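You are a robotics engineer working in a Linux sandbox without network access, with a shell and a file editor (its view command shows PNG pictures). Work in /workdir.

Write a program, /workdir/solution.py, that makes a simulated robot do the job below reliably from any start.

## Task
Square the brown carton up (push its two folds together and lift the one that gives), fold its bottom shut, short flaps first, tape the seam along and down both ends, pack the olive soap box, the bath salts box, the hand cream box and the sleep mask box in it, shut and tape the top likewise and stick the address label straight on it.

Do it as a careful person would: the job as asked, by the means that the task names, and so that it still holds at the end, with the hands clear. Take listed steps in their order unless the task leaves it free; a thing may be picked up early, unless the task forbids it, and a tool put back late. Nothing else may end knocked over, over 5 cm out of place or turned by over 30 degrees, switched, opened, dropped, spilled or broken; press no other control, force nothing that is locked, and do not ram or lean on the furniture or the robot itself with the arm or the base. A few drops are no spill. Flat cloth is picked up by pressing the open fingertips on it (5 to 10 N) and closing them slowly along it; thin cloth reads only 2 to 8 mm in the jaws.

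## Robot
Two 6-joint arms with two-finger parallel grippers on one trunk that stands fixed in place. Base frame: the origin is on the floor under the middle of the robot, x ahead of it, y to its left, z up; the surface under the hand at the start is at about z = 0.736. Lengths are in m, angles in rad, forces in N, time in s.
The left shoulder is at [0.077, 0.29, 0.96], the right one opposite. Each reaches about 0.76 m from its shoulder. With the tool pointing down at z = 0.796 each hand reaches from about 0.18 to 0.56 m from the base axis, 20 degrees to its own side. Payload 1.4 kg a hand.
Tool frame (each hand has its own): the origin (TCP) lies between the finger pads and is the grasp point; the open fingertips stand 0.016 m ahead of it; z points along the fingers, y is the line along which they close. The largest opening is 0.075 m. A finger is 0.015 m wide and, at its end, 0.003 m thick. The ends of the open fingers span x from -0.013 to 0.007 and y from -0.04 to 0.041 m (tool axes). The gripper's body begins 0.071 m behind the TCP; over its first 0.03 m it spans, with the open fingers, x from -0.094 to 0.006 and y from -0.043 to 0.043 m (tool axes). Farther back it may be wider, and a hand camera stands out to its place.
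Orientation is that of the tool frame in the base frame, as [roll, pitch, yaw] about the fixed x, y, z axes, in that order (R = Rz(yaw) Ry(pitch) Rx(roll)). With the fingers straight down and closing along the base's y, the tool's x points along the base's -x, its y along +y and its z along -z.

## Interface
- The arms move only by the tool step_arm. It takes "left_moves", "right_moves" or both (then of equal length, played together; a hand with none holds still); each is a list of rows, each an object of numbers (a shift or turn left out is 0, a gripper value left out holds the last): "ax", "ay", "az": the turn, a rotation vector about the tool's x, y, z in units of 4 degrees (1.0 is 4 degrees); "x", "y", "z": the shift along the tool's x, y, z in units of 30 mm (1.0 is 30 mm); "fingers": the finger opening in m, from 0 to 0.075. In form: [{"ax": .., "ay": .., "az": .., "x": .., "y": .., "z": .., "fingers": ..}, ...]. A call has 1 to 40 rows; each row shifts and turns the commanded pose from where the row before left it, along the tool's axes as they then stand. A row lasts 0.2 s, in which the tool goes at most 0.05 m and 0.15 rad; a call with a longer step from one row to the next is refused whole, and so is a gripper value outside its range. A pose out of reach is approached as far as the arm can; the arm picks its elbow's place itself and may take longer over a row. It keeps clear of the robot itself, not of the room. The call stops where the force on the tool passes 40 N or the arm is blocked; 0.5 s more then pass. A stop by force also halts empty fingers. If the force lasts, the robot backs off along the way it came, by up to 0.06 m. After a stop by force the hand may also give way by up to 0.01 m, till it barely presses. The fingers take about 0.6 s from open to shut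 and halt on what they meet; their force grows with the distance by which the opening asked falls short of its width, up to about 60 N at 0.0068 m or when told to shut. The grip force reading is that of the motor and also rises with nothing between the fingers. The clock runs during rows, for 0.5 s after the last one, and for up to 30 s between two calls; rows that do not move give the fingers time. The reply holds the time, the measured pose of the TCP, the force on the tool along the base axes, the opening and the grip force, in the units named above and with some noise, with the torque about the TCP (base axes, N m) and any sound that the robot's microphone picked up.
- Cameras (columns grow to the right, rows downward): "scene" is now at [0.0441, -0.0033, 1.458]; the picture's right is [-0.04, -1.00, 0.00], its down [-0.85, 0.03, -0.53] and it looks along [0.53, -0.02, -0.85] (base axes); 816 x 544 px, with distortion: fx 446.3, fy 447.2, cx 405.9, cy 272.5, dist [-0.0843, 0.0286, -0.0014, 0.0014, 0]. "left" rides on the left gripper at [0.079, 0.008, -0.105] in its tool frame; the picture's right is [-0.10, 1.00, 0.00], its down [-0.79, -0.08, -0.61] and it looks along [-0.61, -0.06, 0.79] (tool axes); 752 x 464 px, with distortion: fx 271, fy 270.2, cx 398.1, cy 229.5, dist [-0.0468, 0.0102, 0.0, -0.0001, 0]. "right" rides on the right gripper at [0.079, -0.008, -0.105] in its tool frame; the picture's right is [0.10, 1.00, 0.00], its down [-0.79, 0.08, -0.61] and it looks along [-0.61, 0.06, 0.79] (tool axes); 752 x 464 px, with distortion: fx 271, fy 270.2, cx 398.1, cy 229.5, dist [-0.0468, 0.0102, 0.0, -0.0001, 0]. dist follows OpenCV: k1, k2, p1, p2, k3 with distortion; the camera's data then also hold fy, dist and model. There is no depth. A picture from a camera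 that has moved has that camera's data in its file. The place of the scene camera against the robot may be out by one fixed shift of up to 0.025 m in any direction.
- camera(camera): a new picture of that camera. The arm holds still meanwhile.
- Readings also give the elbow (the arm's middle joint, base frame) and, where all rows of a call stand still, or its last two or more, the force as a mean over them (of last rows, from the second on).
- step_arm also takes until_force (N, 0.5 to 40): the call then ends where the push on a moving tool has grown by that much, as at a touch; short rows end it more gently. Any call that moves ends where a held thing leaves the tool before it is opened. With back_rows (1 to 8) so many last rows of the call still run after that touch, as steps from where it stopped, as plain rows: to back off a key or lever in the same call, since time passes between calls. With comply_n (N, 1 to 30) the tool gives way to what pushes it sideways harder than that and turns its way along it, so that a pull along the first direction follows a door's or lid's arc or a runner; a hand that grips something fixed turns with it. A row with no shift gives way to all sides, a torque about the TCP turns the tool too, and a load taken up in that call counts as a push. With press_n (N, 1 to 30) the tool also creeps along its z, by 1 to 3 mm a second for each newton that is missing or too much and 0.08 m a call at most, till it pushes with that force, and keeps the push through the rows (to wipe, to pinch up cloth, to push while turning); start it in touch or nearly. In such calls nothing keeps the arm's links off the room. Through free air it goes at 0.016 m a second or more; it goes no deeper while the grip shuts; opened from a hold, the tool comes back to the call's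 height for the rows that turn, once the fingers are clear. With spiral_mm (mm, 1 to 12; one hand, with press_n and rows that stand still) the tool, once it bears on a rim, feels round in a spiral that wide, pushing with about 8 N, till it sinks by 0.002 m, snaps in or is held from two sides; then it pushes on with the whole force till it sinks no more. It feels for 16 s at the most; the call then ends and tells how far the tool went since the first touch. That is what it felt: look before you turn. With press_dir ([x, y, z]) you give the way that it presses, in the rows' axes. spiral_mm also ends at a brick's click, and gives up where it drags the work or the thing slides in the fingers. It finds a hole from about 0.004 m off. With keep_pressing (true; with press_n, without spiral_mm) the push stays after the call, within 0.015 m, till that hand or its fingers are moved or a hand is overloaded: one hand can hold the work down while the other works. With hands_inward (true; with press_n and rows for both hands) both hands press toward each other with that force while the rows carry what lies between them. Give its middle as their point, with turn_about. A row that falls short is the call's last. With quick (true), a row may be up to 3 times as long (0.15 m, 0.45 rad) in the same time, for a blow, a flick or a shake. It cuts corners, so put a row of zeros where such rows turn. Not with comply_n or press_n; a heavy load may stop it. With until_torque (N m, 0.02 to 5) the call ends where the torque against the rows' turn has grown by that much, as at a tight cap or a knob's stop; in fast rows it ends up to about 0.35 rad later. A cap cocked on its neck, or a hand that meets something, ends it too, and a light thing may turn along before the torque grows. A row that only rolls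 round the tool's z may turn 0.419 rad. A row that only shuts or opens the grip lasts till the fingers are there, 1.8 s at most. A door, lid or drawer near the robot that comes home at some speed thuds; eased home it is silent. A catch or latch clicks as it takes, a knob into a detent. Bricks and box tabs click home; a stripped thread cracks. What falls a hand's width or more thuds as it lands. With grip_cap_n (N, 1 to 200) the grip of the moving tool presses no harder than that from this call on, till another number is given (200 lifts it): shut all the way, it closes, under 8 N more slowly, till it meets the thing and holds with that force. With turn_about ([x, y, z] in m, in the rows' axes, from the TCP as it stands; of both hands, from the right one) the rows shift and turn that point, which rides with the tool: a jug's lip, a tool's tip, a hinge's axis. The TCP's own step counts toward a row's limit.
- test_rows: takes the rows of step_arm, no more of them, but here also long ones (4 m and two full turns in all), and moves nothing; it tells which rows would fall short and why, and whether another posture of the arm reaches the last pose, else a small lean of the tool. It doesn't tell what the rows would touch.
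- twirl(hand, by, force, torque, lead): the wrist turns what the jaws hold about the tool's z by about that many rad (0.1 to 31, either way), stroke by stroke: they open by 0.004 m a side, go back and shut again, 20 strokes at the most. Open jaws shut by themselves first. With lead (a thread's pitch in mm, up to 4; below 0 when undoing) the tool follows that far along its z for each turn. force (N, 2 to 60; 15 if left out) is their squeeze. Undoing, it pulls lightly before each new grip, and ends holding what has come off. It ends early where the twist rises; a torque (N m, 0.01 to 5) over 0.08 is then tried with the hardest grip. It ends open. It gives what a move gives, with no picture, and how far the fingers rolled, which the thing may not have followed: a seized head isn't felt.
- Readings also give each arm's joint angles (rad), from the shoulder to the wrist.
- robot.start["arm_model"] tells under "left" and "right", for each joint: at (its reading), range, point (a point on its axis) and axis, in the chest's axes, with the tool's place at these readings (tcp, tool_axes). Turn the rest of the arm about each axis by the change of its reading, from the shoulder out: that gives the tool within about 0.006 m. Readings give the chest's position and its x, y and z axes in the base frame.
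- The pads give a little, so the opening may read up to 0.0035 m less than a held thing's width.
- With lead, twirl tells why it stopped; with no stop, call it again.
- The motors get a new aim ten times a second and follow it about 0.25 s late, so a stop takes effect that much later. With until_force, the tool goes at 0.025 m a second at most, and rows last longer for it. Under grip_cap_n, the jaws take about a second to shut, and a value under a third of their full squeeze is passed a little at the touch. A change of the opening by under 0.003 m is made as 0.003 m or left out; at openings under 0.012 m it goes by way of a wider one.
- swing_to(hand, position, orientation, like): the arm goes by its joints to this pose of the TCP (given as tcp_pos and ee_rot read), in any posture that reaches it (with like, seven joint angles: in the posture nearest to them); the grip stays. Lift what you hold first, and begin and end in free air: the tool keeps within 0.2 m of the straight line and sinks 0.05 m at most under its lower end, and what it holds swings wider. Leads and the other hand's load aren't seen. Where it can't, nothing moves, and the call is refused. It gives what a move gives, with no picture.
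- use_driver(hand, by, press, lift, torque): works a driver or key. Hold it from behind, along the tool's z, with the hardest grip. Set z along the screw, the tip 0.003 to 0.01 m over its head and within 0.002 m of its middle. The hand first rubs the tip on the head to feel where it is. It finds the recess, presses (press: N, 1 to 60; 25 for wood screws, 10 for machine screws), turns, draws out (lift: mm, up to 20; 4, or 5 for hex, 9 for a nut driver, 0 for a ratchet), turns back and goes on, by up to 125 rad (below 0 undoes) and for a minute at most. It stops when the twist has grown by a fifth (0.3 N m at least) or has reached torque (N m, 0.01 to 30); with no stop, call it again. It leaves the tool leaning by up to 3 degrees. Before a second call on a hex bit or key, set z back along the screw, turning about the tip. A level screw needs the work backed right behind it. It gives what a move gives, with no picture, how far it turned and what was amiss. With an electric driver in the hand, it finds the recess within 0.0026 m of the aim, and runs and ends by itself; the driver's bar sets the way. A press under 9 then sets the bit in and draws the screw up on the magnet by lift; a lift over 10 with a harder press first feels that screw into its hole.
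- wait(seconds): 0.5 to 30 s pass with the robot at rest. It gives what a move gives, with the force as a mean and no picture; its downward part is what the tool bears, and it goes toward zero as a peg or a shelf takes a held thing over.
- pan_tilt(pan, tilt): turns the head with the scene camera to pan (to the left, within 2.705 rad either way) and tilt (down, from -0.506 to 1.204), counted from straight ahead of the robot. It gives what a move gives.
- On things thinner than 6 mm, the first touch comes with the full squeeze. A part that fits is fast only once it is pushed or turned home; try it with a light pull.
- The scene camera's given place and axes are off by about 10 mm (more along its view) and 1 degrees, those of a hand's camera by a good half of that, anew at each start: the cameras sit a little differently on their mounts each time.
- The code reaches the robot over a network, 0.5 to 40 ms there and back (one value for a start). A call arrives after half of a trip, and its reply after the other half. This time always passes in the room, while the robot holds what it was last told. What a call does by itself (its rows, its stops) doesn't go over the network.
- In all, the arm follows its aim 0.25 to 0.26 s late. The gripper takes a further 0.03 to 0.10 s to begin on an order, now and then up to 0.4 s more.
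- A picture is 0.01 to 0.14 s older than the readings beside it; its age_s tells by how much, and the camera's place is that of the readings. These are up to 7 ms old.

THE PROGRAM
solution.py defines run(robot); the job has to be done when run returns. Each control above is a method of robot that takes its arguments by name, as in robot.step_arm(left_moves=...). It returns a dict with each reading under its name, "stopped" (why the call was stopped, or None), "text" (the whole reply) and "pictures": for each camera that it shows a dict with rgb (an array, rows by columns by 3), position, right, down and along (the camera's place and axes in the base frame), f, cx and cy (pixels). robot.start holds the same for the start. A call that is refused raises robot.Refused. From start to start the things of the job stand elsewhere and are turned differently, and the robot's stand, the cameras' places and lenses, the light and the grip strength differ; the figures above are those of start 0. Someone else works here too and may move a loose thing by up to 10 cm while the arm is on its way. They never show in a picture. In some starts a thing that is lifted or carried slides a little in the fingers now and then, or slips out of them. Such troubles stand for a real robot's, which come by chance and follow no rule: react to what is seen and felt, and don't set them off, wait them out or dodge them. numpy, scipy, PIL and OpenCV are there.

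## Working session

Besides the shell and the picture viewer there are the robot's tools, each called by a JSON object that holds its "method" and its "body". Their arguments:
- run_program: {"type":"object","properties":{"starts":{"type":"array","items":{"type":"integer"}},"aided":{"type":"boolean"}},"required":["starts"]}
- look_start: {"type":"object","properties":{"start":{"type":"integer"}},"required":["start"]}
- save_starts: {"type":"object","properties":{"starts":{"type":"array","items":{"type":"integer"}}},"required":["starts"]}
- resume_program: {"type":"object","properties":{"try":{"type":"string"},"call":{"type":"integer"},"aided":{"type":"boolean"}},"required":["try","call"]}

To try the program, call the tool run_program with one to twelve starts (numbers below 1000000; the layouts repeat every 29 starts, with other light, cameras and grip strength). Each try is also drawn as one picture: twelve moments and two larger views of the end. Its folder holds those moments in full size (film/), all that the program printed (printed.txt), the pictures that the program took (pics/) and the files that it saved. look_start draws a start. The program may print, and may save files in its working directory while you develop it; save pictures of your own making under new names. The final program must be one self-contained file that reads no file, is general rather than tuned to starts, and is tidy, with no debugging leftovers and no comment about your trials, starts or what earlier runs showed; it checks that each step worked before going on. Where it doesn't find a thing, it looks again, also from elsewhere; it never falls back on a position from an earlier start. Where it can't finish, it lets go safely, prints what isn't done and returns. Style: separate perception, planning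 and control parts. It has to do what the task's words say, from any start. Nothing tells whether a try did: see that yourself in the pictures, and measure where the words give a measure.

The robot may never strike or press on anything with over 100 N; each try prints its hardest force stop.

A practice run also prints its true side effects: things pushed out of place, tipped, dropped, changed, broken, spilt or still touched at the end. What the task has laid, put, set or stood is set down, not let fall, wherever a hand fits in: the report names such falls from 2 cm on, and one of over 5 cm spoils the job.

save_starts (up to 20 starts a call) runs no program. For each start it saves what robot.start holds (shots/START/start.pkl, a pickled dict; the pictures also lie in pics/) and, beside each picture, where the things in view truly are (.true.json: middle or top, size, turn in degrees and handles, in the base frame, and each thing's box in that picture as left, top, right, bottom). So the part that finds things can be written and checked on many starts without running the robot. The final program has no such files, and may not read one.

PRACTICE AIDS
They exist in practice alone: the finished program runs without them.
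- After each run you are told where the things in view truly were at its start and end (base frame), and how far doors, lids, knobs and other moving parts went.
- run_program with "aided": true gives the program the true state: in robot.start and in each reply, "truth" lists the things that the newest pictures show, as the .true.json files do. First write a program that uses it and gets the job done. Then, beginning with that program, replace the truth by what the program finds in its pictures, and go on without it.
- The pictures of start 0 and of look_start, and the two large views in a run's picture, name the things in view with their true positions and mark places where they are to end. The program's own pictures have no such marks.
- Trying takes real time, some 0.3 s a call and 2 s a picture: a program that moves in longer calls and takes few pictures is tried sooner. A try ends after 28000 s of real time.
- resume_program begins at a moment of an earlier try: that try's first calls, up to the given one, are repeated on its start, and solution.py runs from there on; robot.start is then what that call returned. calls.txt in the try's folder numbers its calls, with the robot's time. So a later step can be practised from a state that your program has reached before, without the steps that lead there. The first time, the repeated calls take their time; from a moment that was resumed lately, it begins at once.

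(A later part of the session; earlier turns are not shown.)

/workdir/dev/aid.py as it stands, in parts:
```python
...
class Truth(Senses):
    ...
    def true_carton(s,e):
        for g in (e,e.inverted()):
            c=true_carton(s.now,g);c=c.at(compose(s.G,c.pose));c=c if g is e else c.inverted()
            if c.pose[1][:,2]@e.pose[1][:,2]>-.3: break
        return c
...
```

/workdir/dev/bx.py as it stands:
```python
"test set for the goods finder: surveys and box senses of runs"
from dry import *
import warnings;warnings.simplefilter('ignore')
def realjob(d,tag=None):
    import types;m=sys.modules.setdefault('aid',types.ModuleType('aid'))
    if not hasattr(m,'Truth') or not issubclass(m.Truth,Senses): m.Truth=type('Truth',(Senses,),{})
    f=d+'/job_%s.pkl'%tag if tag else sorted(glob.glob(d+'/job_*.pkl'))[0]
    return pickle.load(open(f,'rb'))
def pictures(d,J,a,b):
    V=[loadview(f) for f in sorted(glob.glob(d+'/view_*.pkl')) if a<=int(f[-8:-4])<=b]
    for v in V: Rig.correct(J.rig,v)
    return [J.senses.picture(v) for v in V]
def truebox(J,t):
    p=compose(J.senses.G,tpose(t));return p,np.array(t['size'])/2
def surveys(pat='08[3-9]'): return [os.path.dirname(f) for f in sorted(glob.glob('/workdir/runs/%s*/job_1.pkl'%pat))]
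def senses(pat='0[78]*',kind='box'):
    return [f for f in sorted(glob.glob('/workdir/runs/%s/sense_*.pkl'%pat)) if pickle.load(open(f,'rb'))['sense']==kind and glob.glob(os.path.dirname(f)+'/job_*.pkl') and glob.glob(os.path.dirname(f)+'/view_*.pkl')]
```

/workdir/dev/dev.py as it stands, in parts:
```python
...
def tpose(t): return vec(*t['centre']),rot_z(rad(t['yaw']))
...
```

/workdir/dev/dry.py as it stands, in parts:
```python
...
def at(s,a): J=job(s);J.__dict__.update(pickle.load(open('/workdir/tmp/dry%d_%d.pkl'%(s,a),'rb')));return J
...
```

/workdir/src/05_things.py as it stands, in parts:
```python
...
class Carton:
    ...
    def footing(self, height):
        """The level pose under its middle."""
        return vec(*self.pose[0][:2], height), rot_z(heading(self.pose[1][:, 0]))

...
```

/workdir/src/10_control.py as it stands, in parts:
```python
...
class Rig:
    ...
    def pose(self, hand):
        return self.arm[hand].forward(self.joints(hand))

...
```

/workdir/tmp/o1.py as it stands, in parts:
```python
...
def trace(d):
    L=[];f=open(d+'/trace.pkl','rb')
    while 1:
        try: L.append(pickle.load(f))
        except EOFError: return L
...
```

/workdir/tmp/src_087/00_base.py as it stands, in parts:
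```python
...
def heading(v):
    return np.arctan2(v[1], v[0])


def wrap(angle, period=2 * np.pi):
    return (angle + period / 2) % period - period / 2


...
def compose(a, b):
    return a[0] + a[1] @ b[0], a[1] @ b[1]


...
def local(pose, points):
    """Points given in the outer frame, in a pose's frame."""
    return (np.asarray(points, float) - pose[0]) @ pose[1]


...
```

View /workdir/tmp/m0.png

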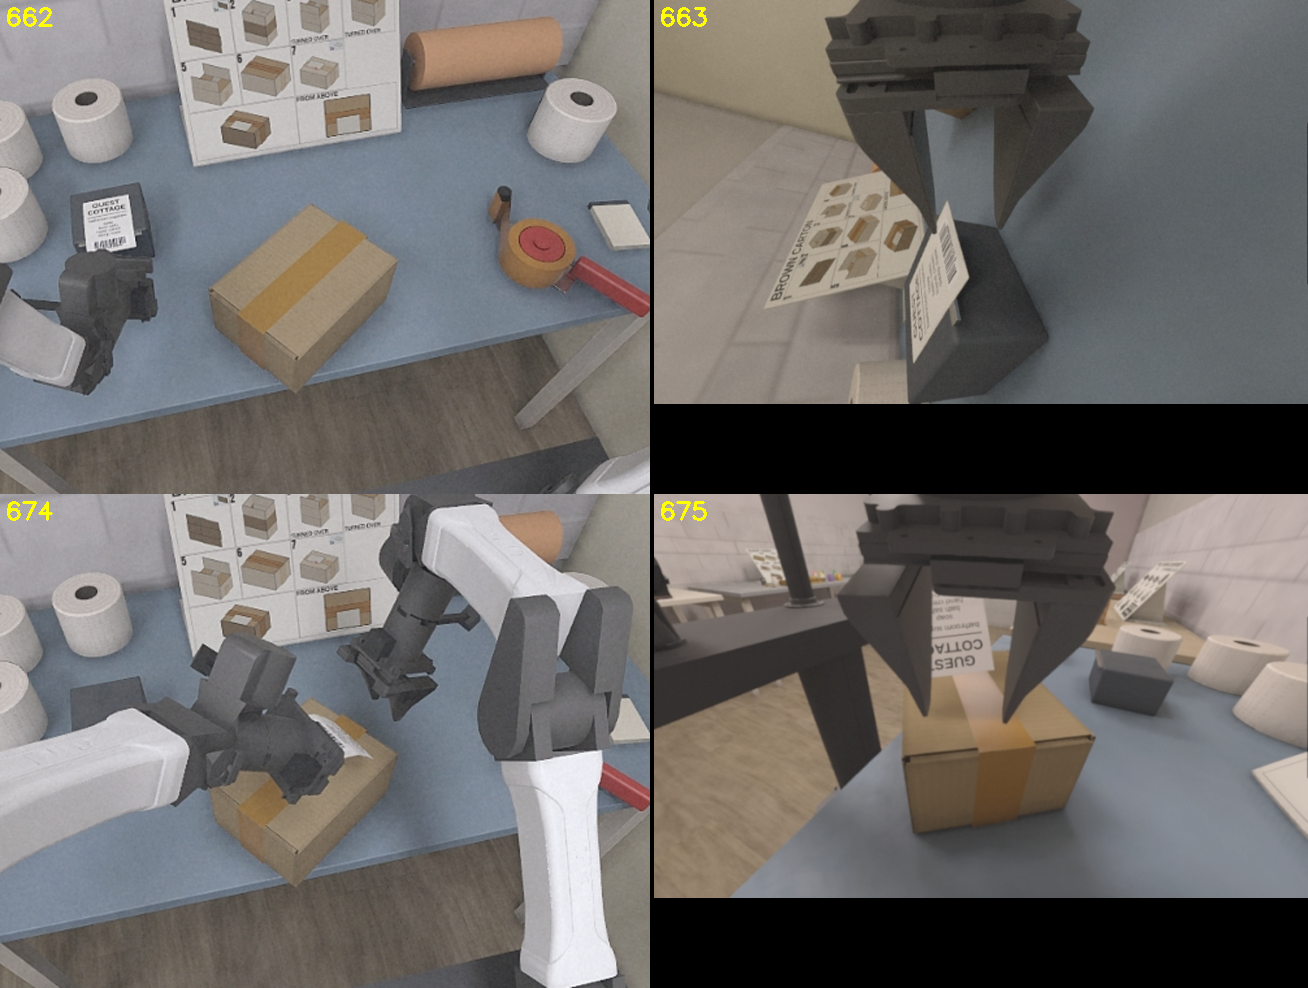

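```bash
cd /workdir && cat > tmp/l1.py <<'E'
import sys;sys.path.insert(0,'/workdir/dev');sys.path.insert(0,'/workdir/tmp')
from bx import *
from o1 import trace
for d in sorted(glob.glob('/workdir/runs/'+sys.argv[1])):
    if not os.path.exists(d+'/job_10.pkl'): continue
    J=realjob(d,10)[0];G=J.senses.G
    print(d[-11:],'hold',np.round(J.label_hold,3))
    for t in trace(d):
        if 'take_label' in t['where'] or 'lay_label' in t['where']:
            T=t['T'];l=T['address label'];c=true_carton(T);c=c.at(compose(G,c.pose));P=t['pose']['left'];A=t['aim']['left']
            cy=deg(heading(c.pose[1][:,0]));L=compose(G,tpose(l))
            ly=deg(wrap(heading(L[1][:,1]),np.pi));hy=deg(wrap(heading(P[1][:,0])+np.pi/2,np.pi));ay=deg(wrap(heading(A[1][:,0])+np.pi/2,np.pi))
            if t['w']['left']<.02 or t['where'][-3:] in('655',): print('  ',t['n'],t['where'][-3:],'carton %.1f label %.1f hand %.1f aim %.1f roll %.1f'%(cy,ly,hy,ay,deg(P[1][2,0])),np.round(local(c.footing(c.pose[0][2]+TOP),L[0])*1000) if 'lay' in t['where'] else '')
    print(l)
E
python3 tmp/l1.py '088_start4[015]'
```

```text
088_start40 hold [-15.373   0.014]
   664 655 carton -54.5 label 1.8 hand -13.1 aim -13.3 roll -0.0 
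   665 655 carton -54.5 label 1.8 hand -13.3 aim -13.3 roll -0.0 
   666 656 carton -54.5 label -1.2 hand -12.8 aim -13.3 roll 0.1 
   667 657 carton -54.5 label -2.2 hand -13.8 aim -13.3 roll 0.2 
   668 658 carton -54.5 label -2.2 hand -13.8 aim -13.3 roll -0.1 
   669 686 carton -54.5 label -2.2 hand -13.9 aim -13.3 roll -0.1 [-154.  252.   84.]
   670 686 carton -54.5 label -2.2 hand -13.9 aim -13.3 roll -0.1 [-154.  252.   84.]
   671 687 carton -54.5 label -60.2 hand -69.8 aim -70.0 roll -1.0 [ 18. -31.  74.]
   672 687 carton -54.5 label -60.2 hand -70.4 aim -70.0 roll -0.9 [ 17. -39.  75.]
   673 687 carton -54.5 label -60.2 hand -69.9 aim -70.0 roll -0.8 [ 16. -38.  79.]
   676 690 carton -54.4 label -59.2 hand -69.1 aim -69.5 roll -0.2 [ -3. -40.  14.]
   677 691 carton -53.6 label -59.2 hand -69.3 aim -69.5 roll -0.9 [ -3. -41.  14.]
   678 692 carton -53.6 label -59.2 hand -69.2 aim -69.5 roll -0.8 [ -4. -40.  11.]
   679 693 carton -53.6 label -59.2 hand -69.0 aim -69.5 roll -0.2 [ -7. -39.   0.]
   680 694 carton -53.6 label -59.2 hand -69.0 aim -69.5 roll -0.2 [ -7. -39.   0.]
{'name': 'address label', 'centre': [0.44, -0.174, 0.841], 'size': [0.076, 0.114, 0.0], 'yaw': -149.0, 'tilt': 0, 'foot_top_z': [0.84, 0.841]}
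088_start41 hold [-23.464   0.015]
   846 655 carton -55.2 label -26.5 hand -50.5 aim -50.4 roll 0.0 
   847 655 carton -55.2 label -26.5 hand -50.3 aim -50.4 roll -0.2 
   848 656 carton -55.2 label -26.5 hand -51.0 aim -50.4 roll 0.6 
   849 657 carton -55.2 label -30.5 hand -50.7 aim -50.4 roll -0.0 
   850 658 carton -55.2 label -30.5 hand -50.5 aim -50.4 roll -0.2 
   851 686 carton -55.2 label -30.5 hand -50.4 aim -50.4 roll -0.2 [-60. 256.  79.]
   852 686 carton -55.2 label -30.5 hand -50.4 aim -50.4 roll -0.2 [-60. 256.  79.]
   853 686 carton -55.2 label -30.5 hand -50.4 aim -50.4 roll -0.2 [-60. 256.  79.]
   854 687 carton -55.2 label -59.5 hand -78.2 aim -78.8 roll -0.1 [ 28. -30.  90.]
   855 687 carton -55.2 label -60.5 hand -79.1 aim -78.8 roll -1.2 [ 15. -34.  68.]
   856 687 carton -55.2 label -60.5 hand -79.1 aim -78.8 roll -0.8 [ 20. -34.  73.]
   859 690 carton -55.2 label -58.5 hand -78.3 aim -77.6 roll 1.0 [  4. -39.  15.]
   860 691 carton -52.0 label -56.5 hand -78.7 aim -77.6 roll 0.7 [  4. -40.  13.]
   861 692 carton -51.8 label -56.5 hand -78.6 aim -77.6 roll 0.5 [  2. -39.   6.]
   862 693 carton -51.8 label -56.5 hand -77.7 aim -77.6 roll -0.7 [  2. -39.   4.]
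   863 694 carton -51.8 label -56.5 hand -77.7 aim -77.6 roll -0.7 [  1. -38.  -0.]
{'name': 'address label', 'centre': [0.454, -0.191, 0.846], 'size': [0.076, 0.114, 0.0], 'yaw': -147.0, 'tilt': 0, 'foot_top_z': [0.846, 0.847]}
088_start45 hold [7.414 0.006]
   633 655 carton -62.3 label 2.8 hand 10.0 aim 9.7 roll 0.1 
   634 655 carton -62.3 label 2.8 hand 9.7 aim 9.7 roll 0.1 
   635 655 carton -62.3 label 2.8 hand 10.0 aim 9.7 roll 0.0 
   636 656 carton -62.3 label 2.8 hand 10.4 aim 9.7 roll -1.0 
   637 657 carton -62.3 label 2.8 hand 9.6 aim 9.7 roll -0.2 
   638 658 carton -62.3 label 2.8 hand 9.4 aim 9.7 roll -0.5 
   639 686 carton -62.3 label 1.8 hand 9.4 aim 9.7 roll -0.5 [-93. 244.  83.]
   640 686 carton -62.3 label 1.8 hand 9.4 aim 9.7 roll -0.5 [-93. 244.  83.]
   641 686 carton -62.3 label 1.8 hand 9.4 aim 9.7 roll -0.5 [-93. 244.  83.]
   642 687 carton -62.3 label -62.2 hand -55.1 aim -55.1 roll -0.6 [ 15. -38.  78.]
   643 687 carton -62.3 label -62.2 hand -55.3 aim -55.1 roll -0.5 [ 14. -39.  78.]
   646 690 carton -62.3 label -62.2 hand -54.7 aim -54.8 roll 0.1 [ -1. -33.  11.]
   647 691 carton -62.3 label -62.2 hand -54.8 aim -54.8 roll 0.7 [ -2. -32.  11.]
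   648 692 carton -62.3 label -62.2 hand -54.9 aim -54.8 roll 0.6 [ -3. -33.   8.]
   649 693 carton -62.3 label -62.2 hand -54.7 aim -54.8 roll 0.3 [ -3. -33.  -0.]
   650 694 carton -62.3 label -62.2 hand -54.7 aim -54.8 roll 0.3 [ -3. -33.  -0.]
{'name': 'address label', 'centre': [0.425, -0.199, 0.844], 'size': [0.076, 0.114, 0.0], 'yaw': -152.0, 'tilt': 0, 'foot_top_z': [0.844, 0.845]}
```

```bash
cd /workdir && cat dev/sub.py && grep -n "0\.0002" src/* && cat src/50_plan.py src/55_rehearse.py
```

```text
def sub(f,a,b):
    import glob
    f=glob.glob('/workdir/src/%s*'%f)[0] if '/' not in f else f
    s=open(f).read();assert a in s,(f,a);open(f,'w').write(s.replace(a,b))
def between(f,a,b,new):
    import glob
    f=glob.glob('/workdir/src/%s*'%f)[0] if '/' not in f else f
    s=open(f).read();i=s.index(a);j=s.index(b,i+1) if b else len(s);open(f,'w').write(s[:i]+new+s[j:])
src/10_control.py:159:        self.load = {hand: load if self.width(hand) > 0.0002 else Load() for hand, load in self.load.items()}
src/70_perform.py:51:            if self.rig.load[hand].source and self.rig.width(hand) < 0.0002:
src/70_perform.py:69:        if not max(0.4 * thickness, thickness - 0.012, 0.0002) < self.rig.width(hand) < 1.2 * thickness + 0.005:


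# ======================================================================================
# Planning: what is in the way, and ways round it
# ======================================================================================

TRUNK = [((vec(*middle), np.eye(3)), vec(*half)) for middle, half in (
    ((-0.1, 0.0, 0.6), (0.249, 0.512, 0.287)), ((-0.03, 0.0, 1.2), (0.072, 0.052, 0.3)), ((0.0, 0.0, 1.45), (0.112, 0.102, 0.102)))]
GUARD = 0.018       # the robot keeps its commanded poses this far from its trunk and from each other


def box_gaps(boxes, centres):
    """The distance of each point from each box, below 0 inside; boxes by points."""
    middles, axes, halves = boxes
    beyond = np.abs((centres[None] - middles[:, None]) @ axes) - halves[:, None]
    return norm(np.maximum(beyond, 0), axis=2) + np.minimum(beyond.max(2), 0)


def filling(halves, radius):
    """Balls (x, y, z, radius) that fill a box round the origin."""
    axes = [np.linspace(-half, half, 1 + int(np.ceil(half / max(0.8 * radius, 0.01)))) for half in np.maximum(np.subtract(halves, radius), 0)]
    return np.array(list(itertools.product(*axes, [radius])))


def arms_apart(*postures):
    """By how much the two arms are farther apart than they must be."""
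    return min((cdist(a[0], b[0]) - b[1] - a[1][:, None]).min() - least for a, b, least in zip(*postures, (0.008, GUARD)))


class Space:
    """The room that the arms have: between the table, the robot itself and the things, given as boxes."""

    def __init__(self, rig, table, boxes, **widths):
        self.arm, self.load, self.table, self.things, self.boxes = rig.arm, dict(rig.load), table, boxes, stacked(TRUNK + boxes)
        self.columns = stacked(TRUNK + [(pose, half + (np.abs(pose[1][2]) > 0.7)) for pose, half in boxes])
        self.widths = {hand: max(widths.get(hand, 0.0), rig.width(hand)) for hand in HANDS}
        self.poses = {hand: rig.aim[hand][:2] for hand in HANDS}
        self.trunk, self.resting = stacked(TRUNK), {hand: self.posture(hand, rig.joints(hand)) for hand in HANDS}

    def posture(self, hand, q, width=None, load=None, push=np.zeros(3)):
        """An arm's balls, where they truly are and where the robot is told to have them."""
        arm, width, load = self.arm[hand], self.widths[hand] if width is None else width, load or self.load[hand]
        told = arm.to_reading(q) + (arm.strain(q, load, push) if push.any() else 0)
        return arm.balls(q, width, load), NOMINAL[hand].balls(told, width)

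    def clearance(self, centres, radii, sideways=False):
        """The least distance of some balls to the things and the trunk."""
        return (np.minimum(self.table.clearance(centres), box_gaps(self.columns if sideways else self.boxes, centres).min(0)) - radii).min()

    def guard_room(self, hand, centres, radii):
        """How much farther than the robot demands an arm is from the trunk, and its hand from its own upper arm."""
        shoulder = NOMINAL[hand].shoulder
        own = (cdist(centres[:-14], np.vstack([centres[-5:], shoulder, shoulder - 0.05 * UP])).min(1) - radii[:-14]).min() - 0.04
        return min(own, (box_gaps(self.trunk, centres) - radii).min()) - GUARD

    def gaps(self, hand, q):
        """The least distances of an arm to each of the things, and of what it carries to the table's edge."""
        (centres, radii), told = posture = self.posture(hand, q)
        return np.append((box_gaps(self.boxes, centres) - radii).min(1), [
            (self.table.clearance(centres) - radii).min(), (centres[:, 2] - radii).min() - self.table.height, self.guard_room(hand, *told),
            arms_apart(posture, self.resting[OTHER[hand]]), self.table.inset(centres[:1 + len(self.load[hand].balls)]).mean() if self.load[hand].weight else 1])

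    def route(self, hand, start, goal, margin=0.02):
        """Joint angles to pass on the way from start to goal: over the things, else along two random trees; or None."""
        arm, gaps = self.arm[hand], partial(self.gaps, hand)
        ends = [(q, np.minimum(margin, gaps(q)) - 0.002) for q in (start, goal)]

        def reach(a, b):
            """How far it is free from a toward b, as a fraction."""
            count = 1 + int(np.abs((b - a) * (1, 1, 1, 0.6, 0.5, 0.4)).max() / 0.035)
            for k in range(1, count + 1):
                q = a + (b - a) * k / count
                if (gaps(q) < np.minimum(*(least + 0.03 * norm(q - end) for end, least in ends)).clip(max=margin)).any():
                    return (k - 1) / count
            return 1.0

        for lifts in sorted(itertools.product((0.0, 0.06, 0.13, 0.2), repeat=2), key=sum):
            raised = [above(arm.forward(q), lift) for q, lift in zip((start, goal), lifts) if lift]
            way = [start, *map(arm.joints, raised), goal]
            if all(arm.slack(pose) > 0.02 for pose in raised) and all(reach(a, b) == 1 for a, b in zip(way, way[1:])):
                return way[1:]
        rng, trees = np.random.default_rng(0), [[[start]], [[goal]]]
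        low, high = JOINT_MIN + arm.offset + 0.03, JOINT_MAX + arm.offset - 0.03
        low[2] = 0.45
        for attempt in range(600):
            target = np.clip(rng.normal(start + (goal - start) * rng.random(), 0.25 + attempt / 300), low, high)
            for tree in trees[::1 - 2 * (attempt % 2)]:
                branch = min(tree, key=lambda branch: norm(branch[-1] - target))
                part = reach(branch[-1], target)
                if part == 0:
                    break
                target = branch[-1] + (target - branch[-1]) * part
                tree.append(branch + [target])
            if part == 1:
                stops = trees[0][-1] + trees[1][-1][-2::-1]
                stops = [a + (b - a) * t for a, b in zip(stops, stops[1:]) for t in (0, 1 / 3, 2 / 3)] + [goal]
                way = [0]
                while way[-1] < len(stops) - 1:
                    way.append(next((k for k in range(len(stops) - 1, way[-1] + 1, -1)
                                     if reach(stops[way[-1]], stops[k]) == 1), way[-1] + 1))
                return [stops[k] for k in way[1:]]
        return None

    def viewpoints(self, hand, target, count, distances=(0.28, 0.48), margin=0.06):
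        """Joint angles, as unlike each other as can be, at which a hand's camera sees a point beside its own fingers."""
        rng, good = np.random.default_rng(1), []
        eye, along, down = vec(0.079, 0.008 * SIDE[hand], -0.105), vec(-0.61, -0.06 * SIDE[hand], 0.79), vec(-0.79, 0.0, -0.61)
        for tried in range(12000):
            R = tool(rng.uniform(-130, 130), rng.uniform(-10, 60), rng.uniform(-70, 70))
            sight = R @ unit(along + rng.uniform(-0.5, -0.2) * down + rng.uniform(-0.4, 0.4) * Y)
            pose = holding(target - rng.uniform(*distances) * max(1, 0.75 + tried / 16000) * sight, R, eye)
            if sight[2] < -0.5 and self.arm[hand].slack(pose) > 0.12 and self.gaps(hand, self.arm[hand].joints(pose)).min() > margin:
                good.append(self.arm[hand].joints(pose))
            if len(good) > count * max(15 - tried / 400, 4):
                break
        chosen = good[:1]
        while len(chosen) < min(count, len(good)):
            chosen.append(good[cdist(good, chosen).min(1).argmax()])
        return chosen

    def free_places(self, wish, spread, balls, feet, margin):
        """Level poses on the table, the nearest to a wish first, in which a thing's balls are clear of the others."""
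        for z in sorted(np.random.default_rng(2).normal(0, 1, (1500, 3)), key=norm):
            pose = wish[0] + (*(z[:2] * spread[:2]), 0.0), rot_z(z[2] * spread[2]) @ wish[1]
            if self.table.inset(place(pose, feet)).min() > 0.012 and self.clearance(place(pose, balls[:, :3]), balls[:, 3], True) > margin:
                yield pose


# ======================================================================================
# Planning: rehearsing a manoeuvre to find its free choices
# ======================================================================================
# A manoeuvre is a function of an actor, `do`. It is played many times on a Rehearsal, which only notes how much room
# the arms have, and then once on a Performance, which moves the robot.

WATCH = {"left": (vec(0.42, 0.21, 1.22), tool(-52, 66, 72)), "right": (vec(0.34, -0.51, 1.05), tool(30, 64, 204))}
ROOMY, TIGHT, HOPELESS = 0.012, 0.004, -0.035     # the room that is aimed at, that which will do, and that which is given up


class Actor:
    """What a manoeuvre tells about its circumstances, and the choices that were made for it."""

    def __init__(self, chosen):
        self.chosen, self.asked, self.stage, self.work = chosen, Counter(), 0, []

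    def key(self, bounds):
        self.asked[bounds, self.stage] += 1
        return bounds + (self.asked[bounds, self.stage], self.stage)

    def choose(self, low, usual, high):
        """A number that the planner may pick."""
        return self.chosen.get(self.key((low, usual, high)), usual)

    def among(self, boxes):
        """Name the boxes of the work: the fingertips and loads may touch them, and the hands come close."""
        self.work = list(boxes)

    def ahead(self, manoeuvre, *arguments):
        """Name a manoeuvre that is to follow, and must be left room."""

    def mind(self, *eases):
        """Name further distances that must be kept above 0."""

    def fit_in(self, pose, balls, feet=()):
        """Name a pose of the work in which its balls must be clear of the things and its feet on the table."""


class Rehearsal(Actor):
    """Plays a manoeuvre in the mind. `seen` holds what its first looks showed; what came before them is done with."""

    def __init__(self, space, chosen, seen, memory):
        super().__init__(chosen)
        self.space, self.seen, self.memory = space, list(seen), memory
        self.free, self.eases, self.own_count = [], [], None
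        self.poses, self.widths, self.loads = dict(space.poses), dict(space.widths), dict(space.load)
        self.among([])

    def key(self, bounds):
        key = super().key(bounds)
        self.free += [key] * (not self.seen)
        return key

    def among(self, boxes):
        self.work = stacked(list(boxes) or TRUNK)
        self.work_key = hash(b"".join(part.tobytes() for part in self.work))

    def see(self, sense, expected, *details):
        return self.seen.pop(0) if self.seen else expected

    def ahead(self, manoeuvre, *arguments):
        self.own_count, self.stage = self.own_count or len(self.eases), self.stage + 1
        self.rest(*HANDS)
        manoeuvre(self, *arguments)

    def room(self, hand, pose):
        """The room of an arm at a pose in several respects, and its posture there."""
        width, load, push = self.widths[hand], self.loads[hand], push_of(pose)
        key = hand, width, self.work_key, hash(b"".join(part.tobytes() for part in (*pose, load.balls)))
        if key not in self.memory:
            arm, held = self.space.arm[hand], len(load.balls)
            q, short = arm.inverse(pose)
            (centres, radii), told = posture = self.space.posture(hand, q, width, load, push)
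            q = q + arm.strain(q, load, push) if push.any() else q
            allowed = np.full(len(radii), ROOMY - TIGHT)
            allowed[:held + 2 * len(FINGER_BALLS)] = [ROOMY] * held + 2 * [1.0 if z > -0.02 else ROOMY for z in FINGER_BALLS[:, 2]]
            gaps = (self.space.clearance(centres, radii), self.space.guard_room(hand, *told),
                    (centres[:, 2] - radii + allowed).min() - self.space.table.height, (box_gaps(self.work, centres) - radii + allowed).min())
            self.memory[key] = np.append(0.1 * arm.margins(q, short), gaps), posture
        return self.memory[key]

    def reach(self, poses, parts=1):
        """Note the least room on the way to some poses, tried at so many points."""
        eases = []
        for part in range(0 if self.seen else parts, 0, -1):
            now = {hand: pose if part == parts else blend(self.poses[hand], pose, part / parts) for hand, pose in poses.items()}
            rooms = {hand: self.room(hand, pose) for hand, pose in {**self.poses, **now}.items()}
            eases.append(np.concatenate([rooms[hand][0] for hand in poses] + [[arms_apart(rooms["left"][1], rooms["right"][1])]]))
        self.eases += [np.min(eases, 0)] if eases else []
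        self.poses.update(poses)

    def mind(self, *eases):
        self.eases += [] if self.seen else [vec(*eases)]

    def fit_in(self, pose, balls, feet=()):
        pose = above(pose, self.space.table.height + 0.02 - pose[0][2]) if len(feet) else pose
        self.mind(self.space.clearance(place(pose, balls[:, :3]), balls[:, 3], sideways=len(feet) > 0),
                  *self.space.table.inset(place(pose, np.reshape(feet, (-1, 3)))))

    def travel(self, fingers=None, **poses):
        for hand, pose in poses.items():
            self.widths[hand] = self.widths[hand] if fingers is None else fingers
            self.reach({hand: pose})

    def rest(self, *hands):
        for hand in hands:
            self.poses[hand], self.widths[hand] = WATCH[hand], 0.0

    def move(self, step, fingers=None, hold=0, steer=(), settle=(), **ways):
        self.widths.update(fingers or {})
        ways = {hand: way if isinstance(way, list) else [way] for hand, way in ways.items()}
        for leg in range(max(map(len, ways.values()))):
            poses = {hand: way[min(leg, len(way) - 1)] for hand, way in ways.items()}
            self.reach(poses, 1 + int(max(norm(pose[0] - self.poses[hand][0]) for hand, pose in poses.items()) / 0.055))

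    def grip(self, **openings):
        self.move(0.0, openings, **{hand: self.poses[hand] for hand in openings})

    def take(self, hand, thickness, load=Load(), most=200):
        self.widths[hand], self.loads[hand] = thickness, load

    def bear(self, hand, load):
        self.loads[hand] = load

    def withdraw(self, hand, way):
        self.move(0.0, **{hand: way})

    def release(self, hand, by):
        self.loads[hand] = Load()
        self.grip(**{hand: min(self.widths[hand] + by, OPEN)})


class Plan:
    """A manoeuvre with the choices that give it the most room."""

    def __init__(self, space, manoeuvre, chosen=()):
        self.space, self.manoeuvre, self.chosen, self.seen, self.memory = space, manoeuvre, dict(chosen), [], {}

    def within(self, space):
        """The same plan among other things."""
        return Plan(space, self.manoeuvre, self.chosen)

    def hints(self):
        """The choices as the manoeuvre that follows asks for them."""
        return {**self.chosen, **{(*key[:-1], key[-1] - 1): value for key, value in self.chosen.items() if key[-1]}}

    def rehearse(self, chosen=()):
        rehearsal = Rehearsal(self.space, {**self.chosen, **dict(chosen)}, self.seen, self.memory)
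        self.manoeuvre(rehearsal)
        return rehearsal

    def ease(self, with_following=True):
        """The least room in what is left to do; below 0 it fails."""
        rehearsal = self.rehearse()
        return min((eases.min() for eases in rehearsal.eases[:None if with_following else rehearsal.own_count]), default=ROOMY)

    def improve(self, attempt=0, rounds=25):
        """Improve the choices that are still open: from those so far; in later attempts after a leap in one, or in all at random."""
        keys = self.rehearse().free
        if not keys:
            return
        low, usual, high = np.array(keys)[:, :3].T

        def shortfalls(z):
            x = low + (z - 1) * (high - low)
            rehearsal = self.rehearse(zip(keys, x))
            eases, own = np.concatenate(rehearsal.eases), sum(map(len, rehearsal.eases[:rehearsal.own_count]))
            lacks = (np.maximum(ROOMY - eases, 0) + 4 * np.maximum(TIGHT - eases, 0)) / ROOMY
            return np.r_[lacks[:own], 3 * np.arcsinh(lacks[own:] / 3), (x - usual) / (high - low)]

        now = 1 + np.clip((vec(*(self.chosen.get(key, key[1]) for key in keys)) - low) / (high - low), 0.01, 0.99)
        start, before = np.clip(now + np.random.default_rng(attempt).normal(0, 0.25 * min(attempt, 1), len(keys)), 1.01, 1.99), shortfalls(now)
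        if attempt % 2:
            leaps = [np.where(one, end, now) for one in np.eye(len(keys)) for end in (1.1, 1.9)]
            start = min(leaps, key=lambda z: shortfalls(z) ** 2 @ np.where(before > 1, 1, 0.05))
        fit = least_squares(shortfalls, start, bounds=(1, 2), diff_step=0.003, ftol=0.01, xtol=0.001, max_nfev=rounds)
        if 2 * fit.cost < before @ before:
            self.chosen.update(zip(keys, low + (fit.x - 1) * (high - low)))
        self.memory.clear()


def best_plan(space, manoeuvres, attempts=1, wanted=TIGHT, hints=()):
    """The plan for one of some manoeuvres that has room enough, else for that with the most. Hints are earlier choices."""
    plans = [max((Plan(space, manoeuvre, chosen) for chosen in ({}, hints)), key=lambda plan: min(plan.ease(), wanted)) for manoeuvre in manoeuvres]
    if not plans:
        raise Unfinished("there is no room for it")
    for attempt, plan in itertools.product(range(attempts), sorted(plans, key=lambda plan: -min(plan.ease(), -ROOMY))):
        if (HOPELESS if attempt else -np.inf) < plan.ease() < ROOMY:
            plan.improve(attempt)
        if plan.ease() > wanted:
            return plan
    return max(plans, key=Plan.ease)
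```

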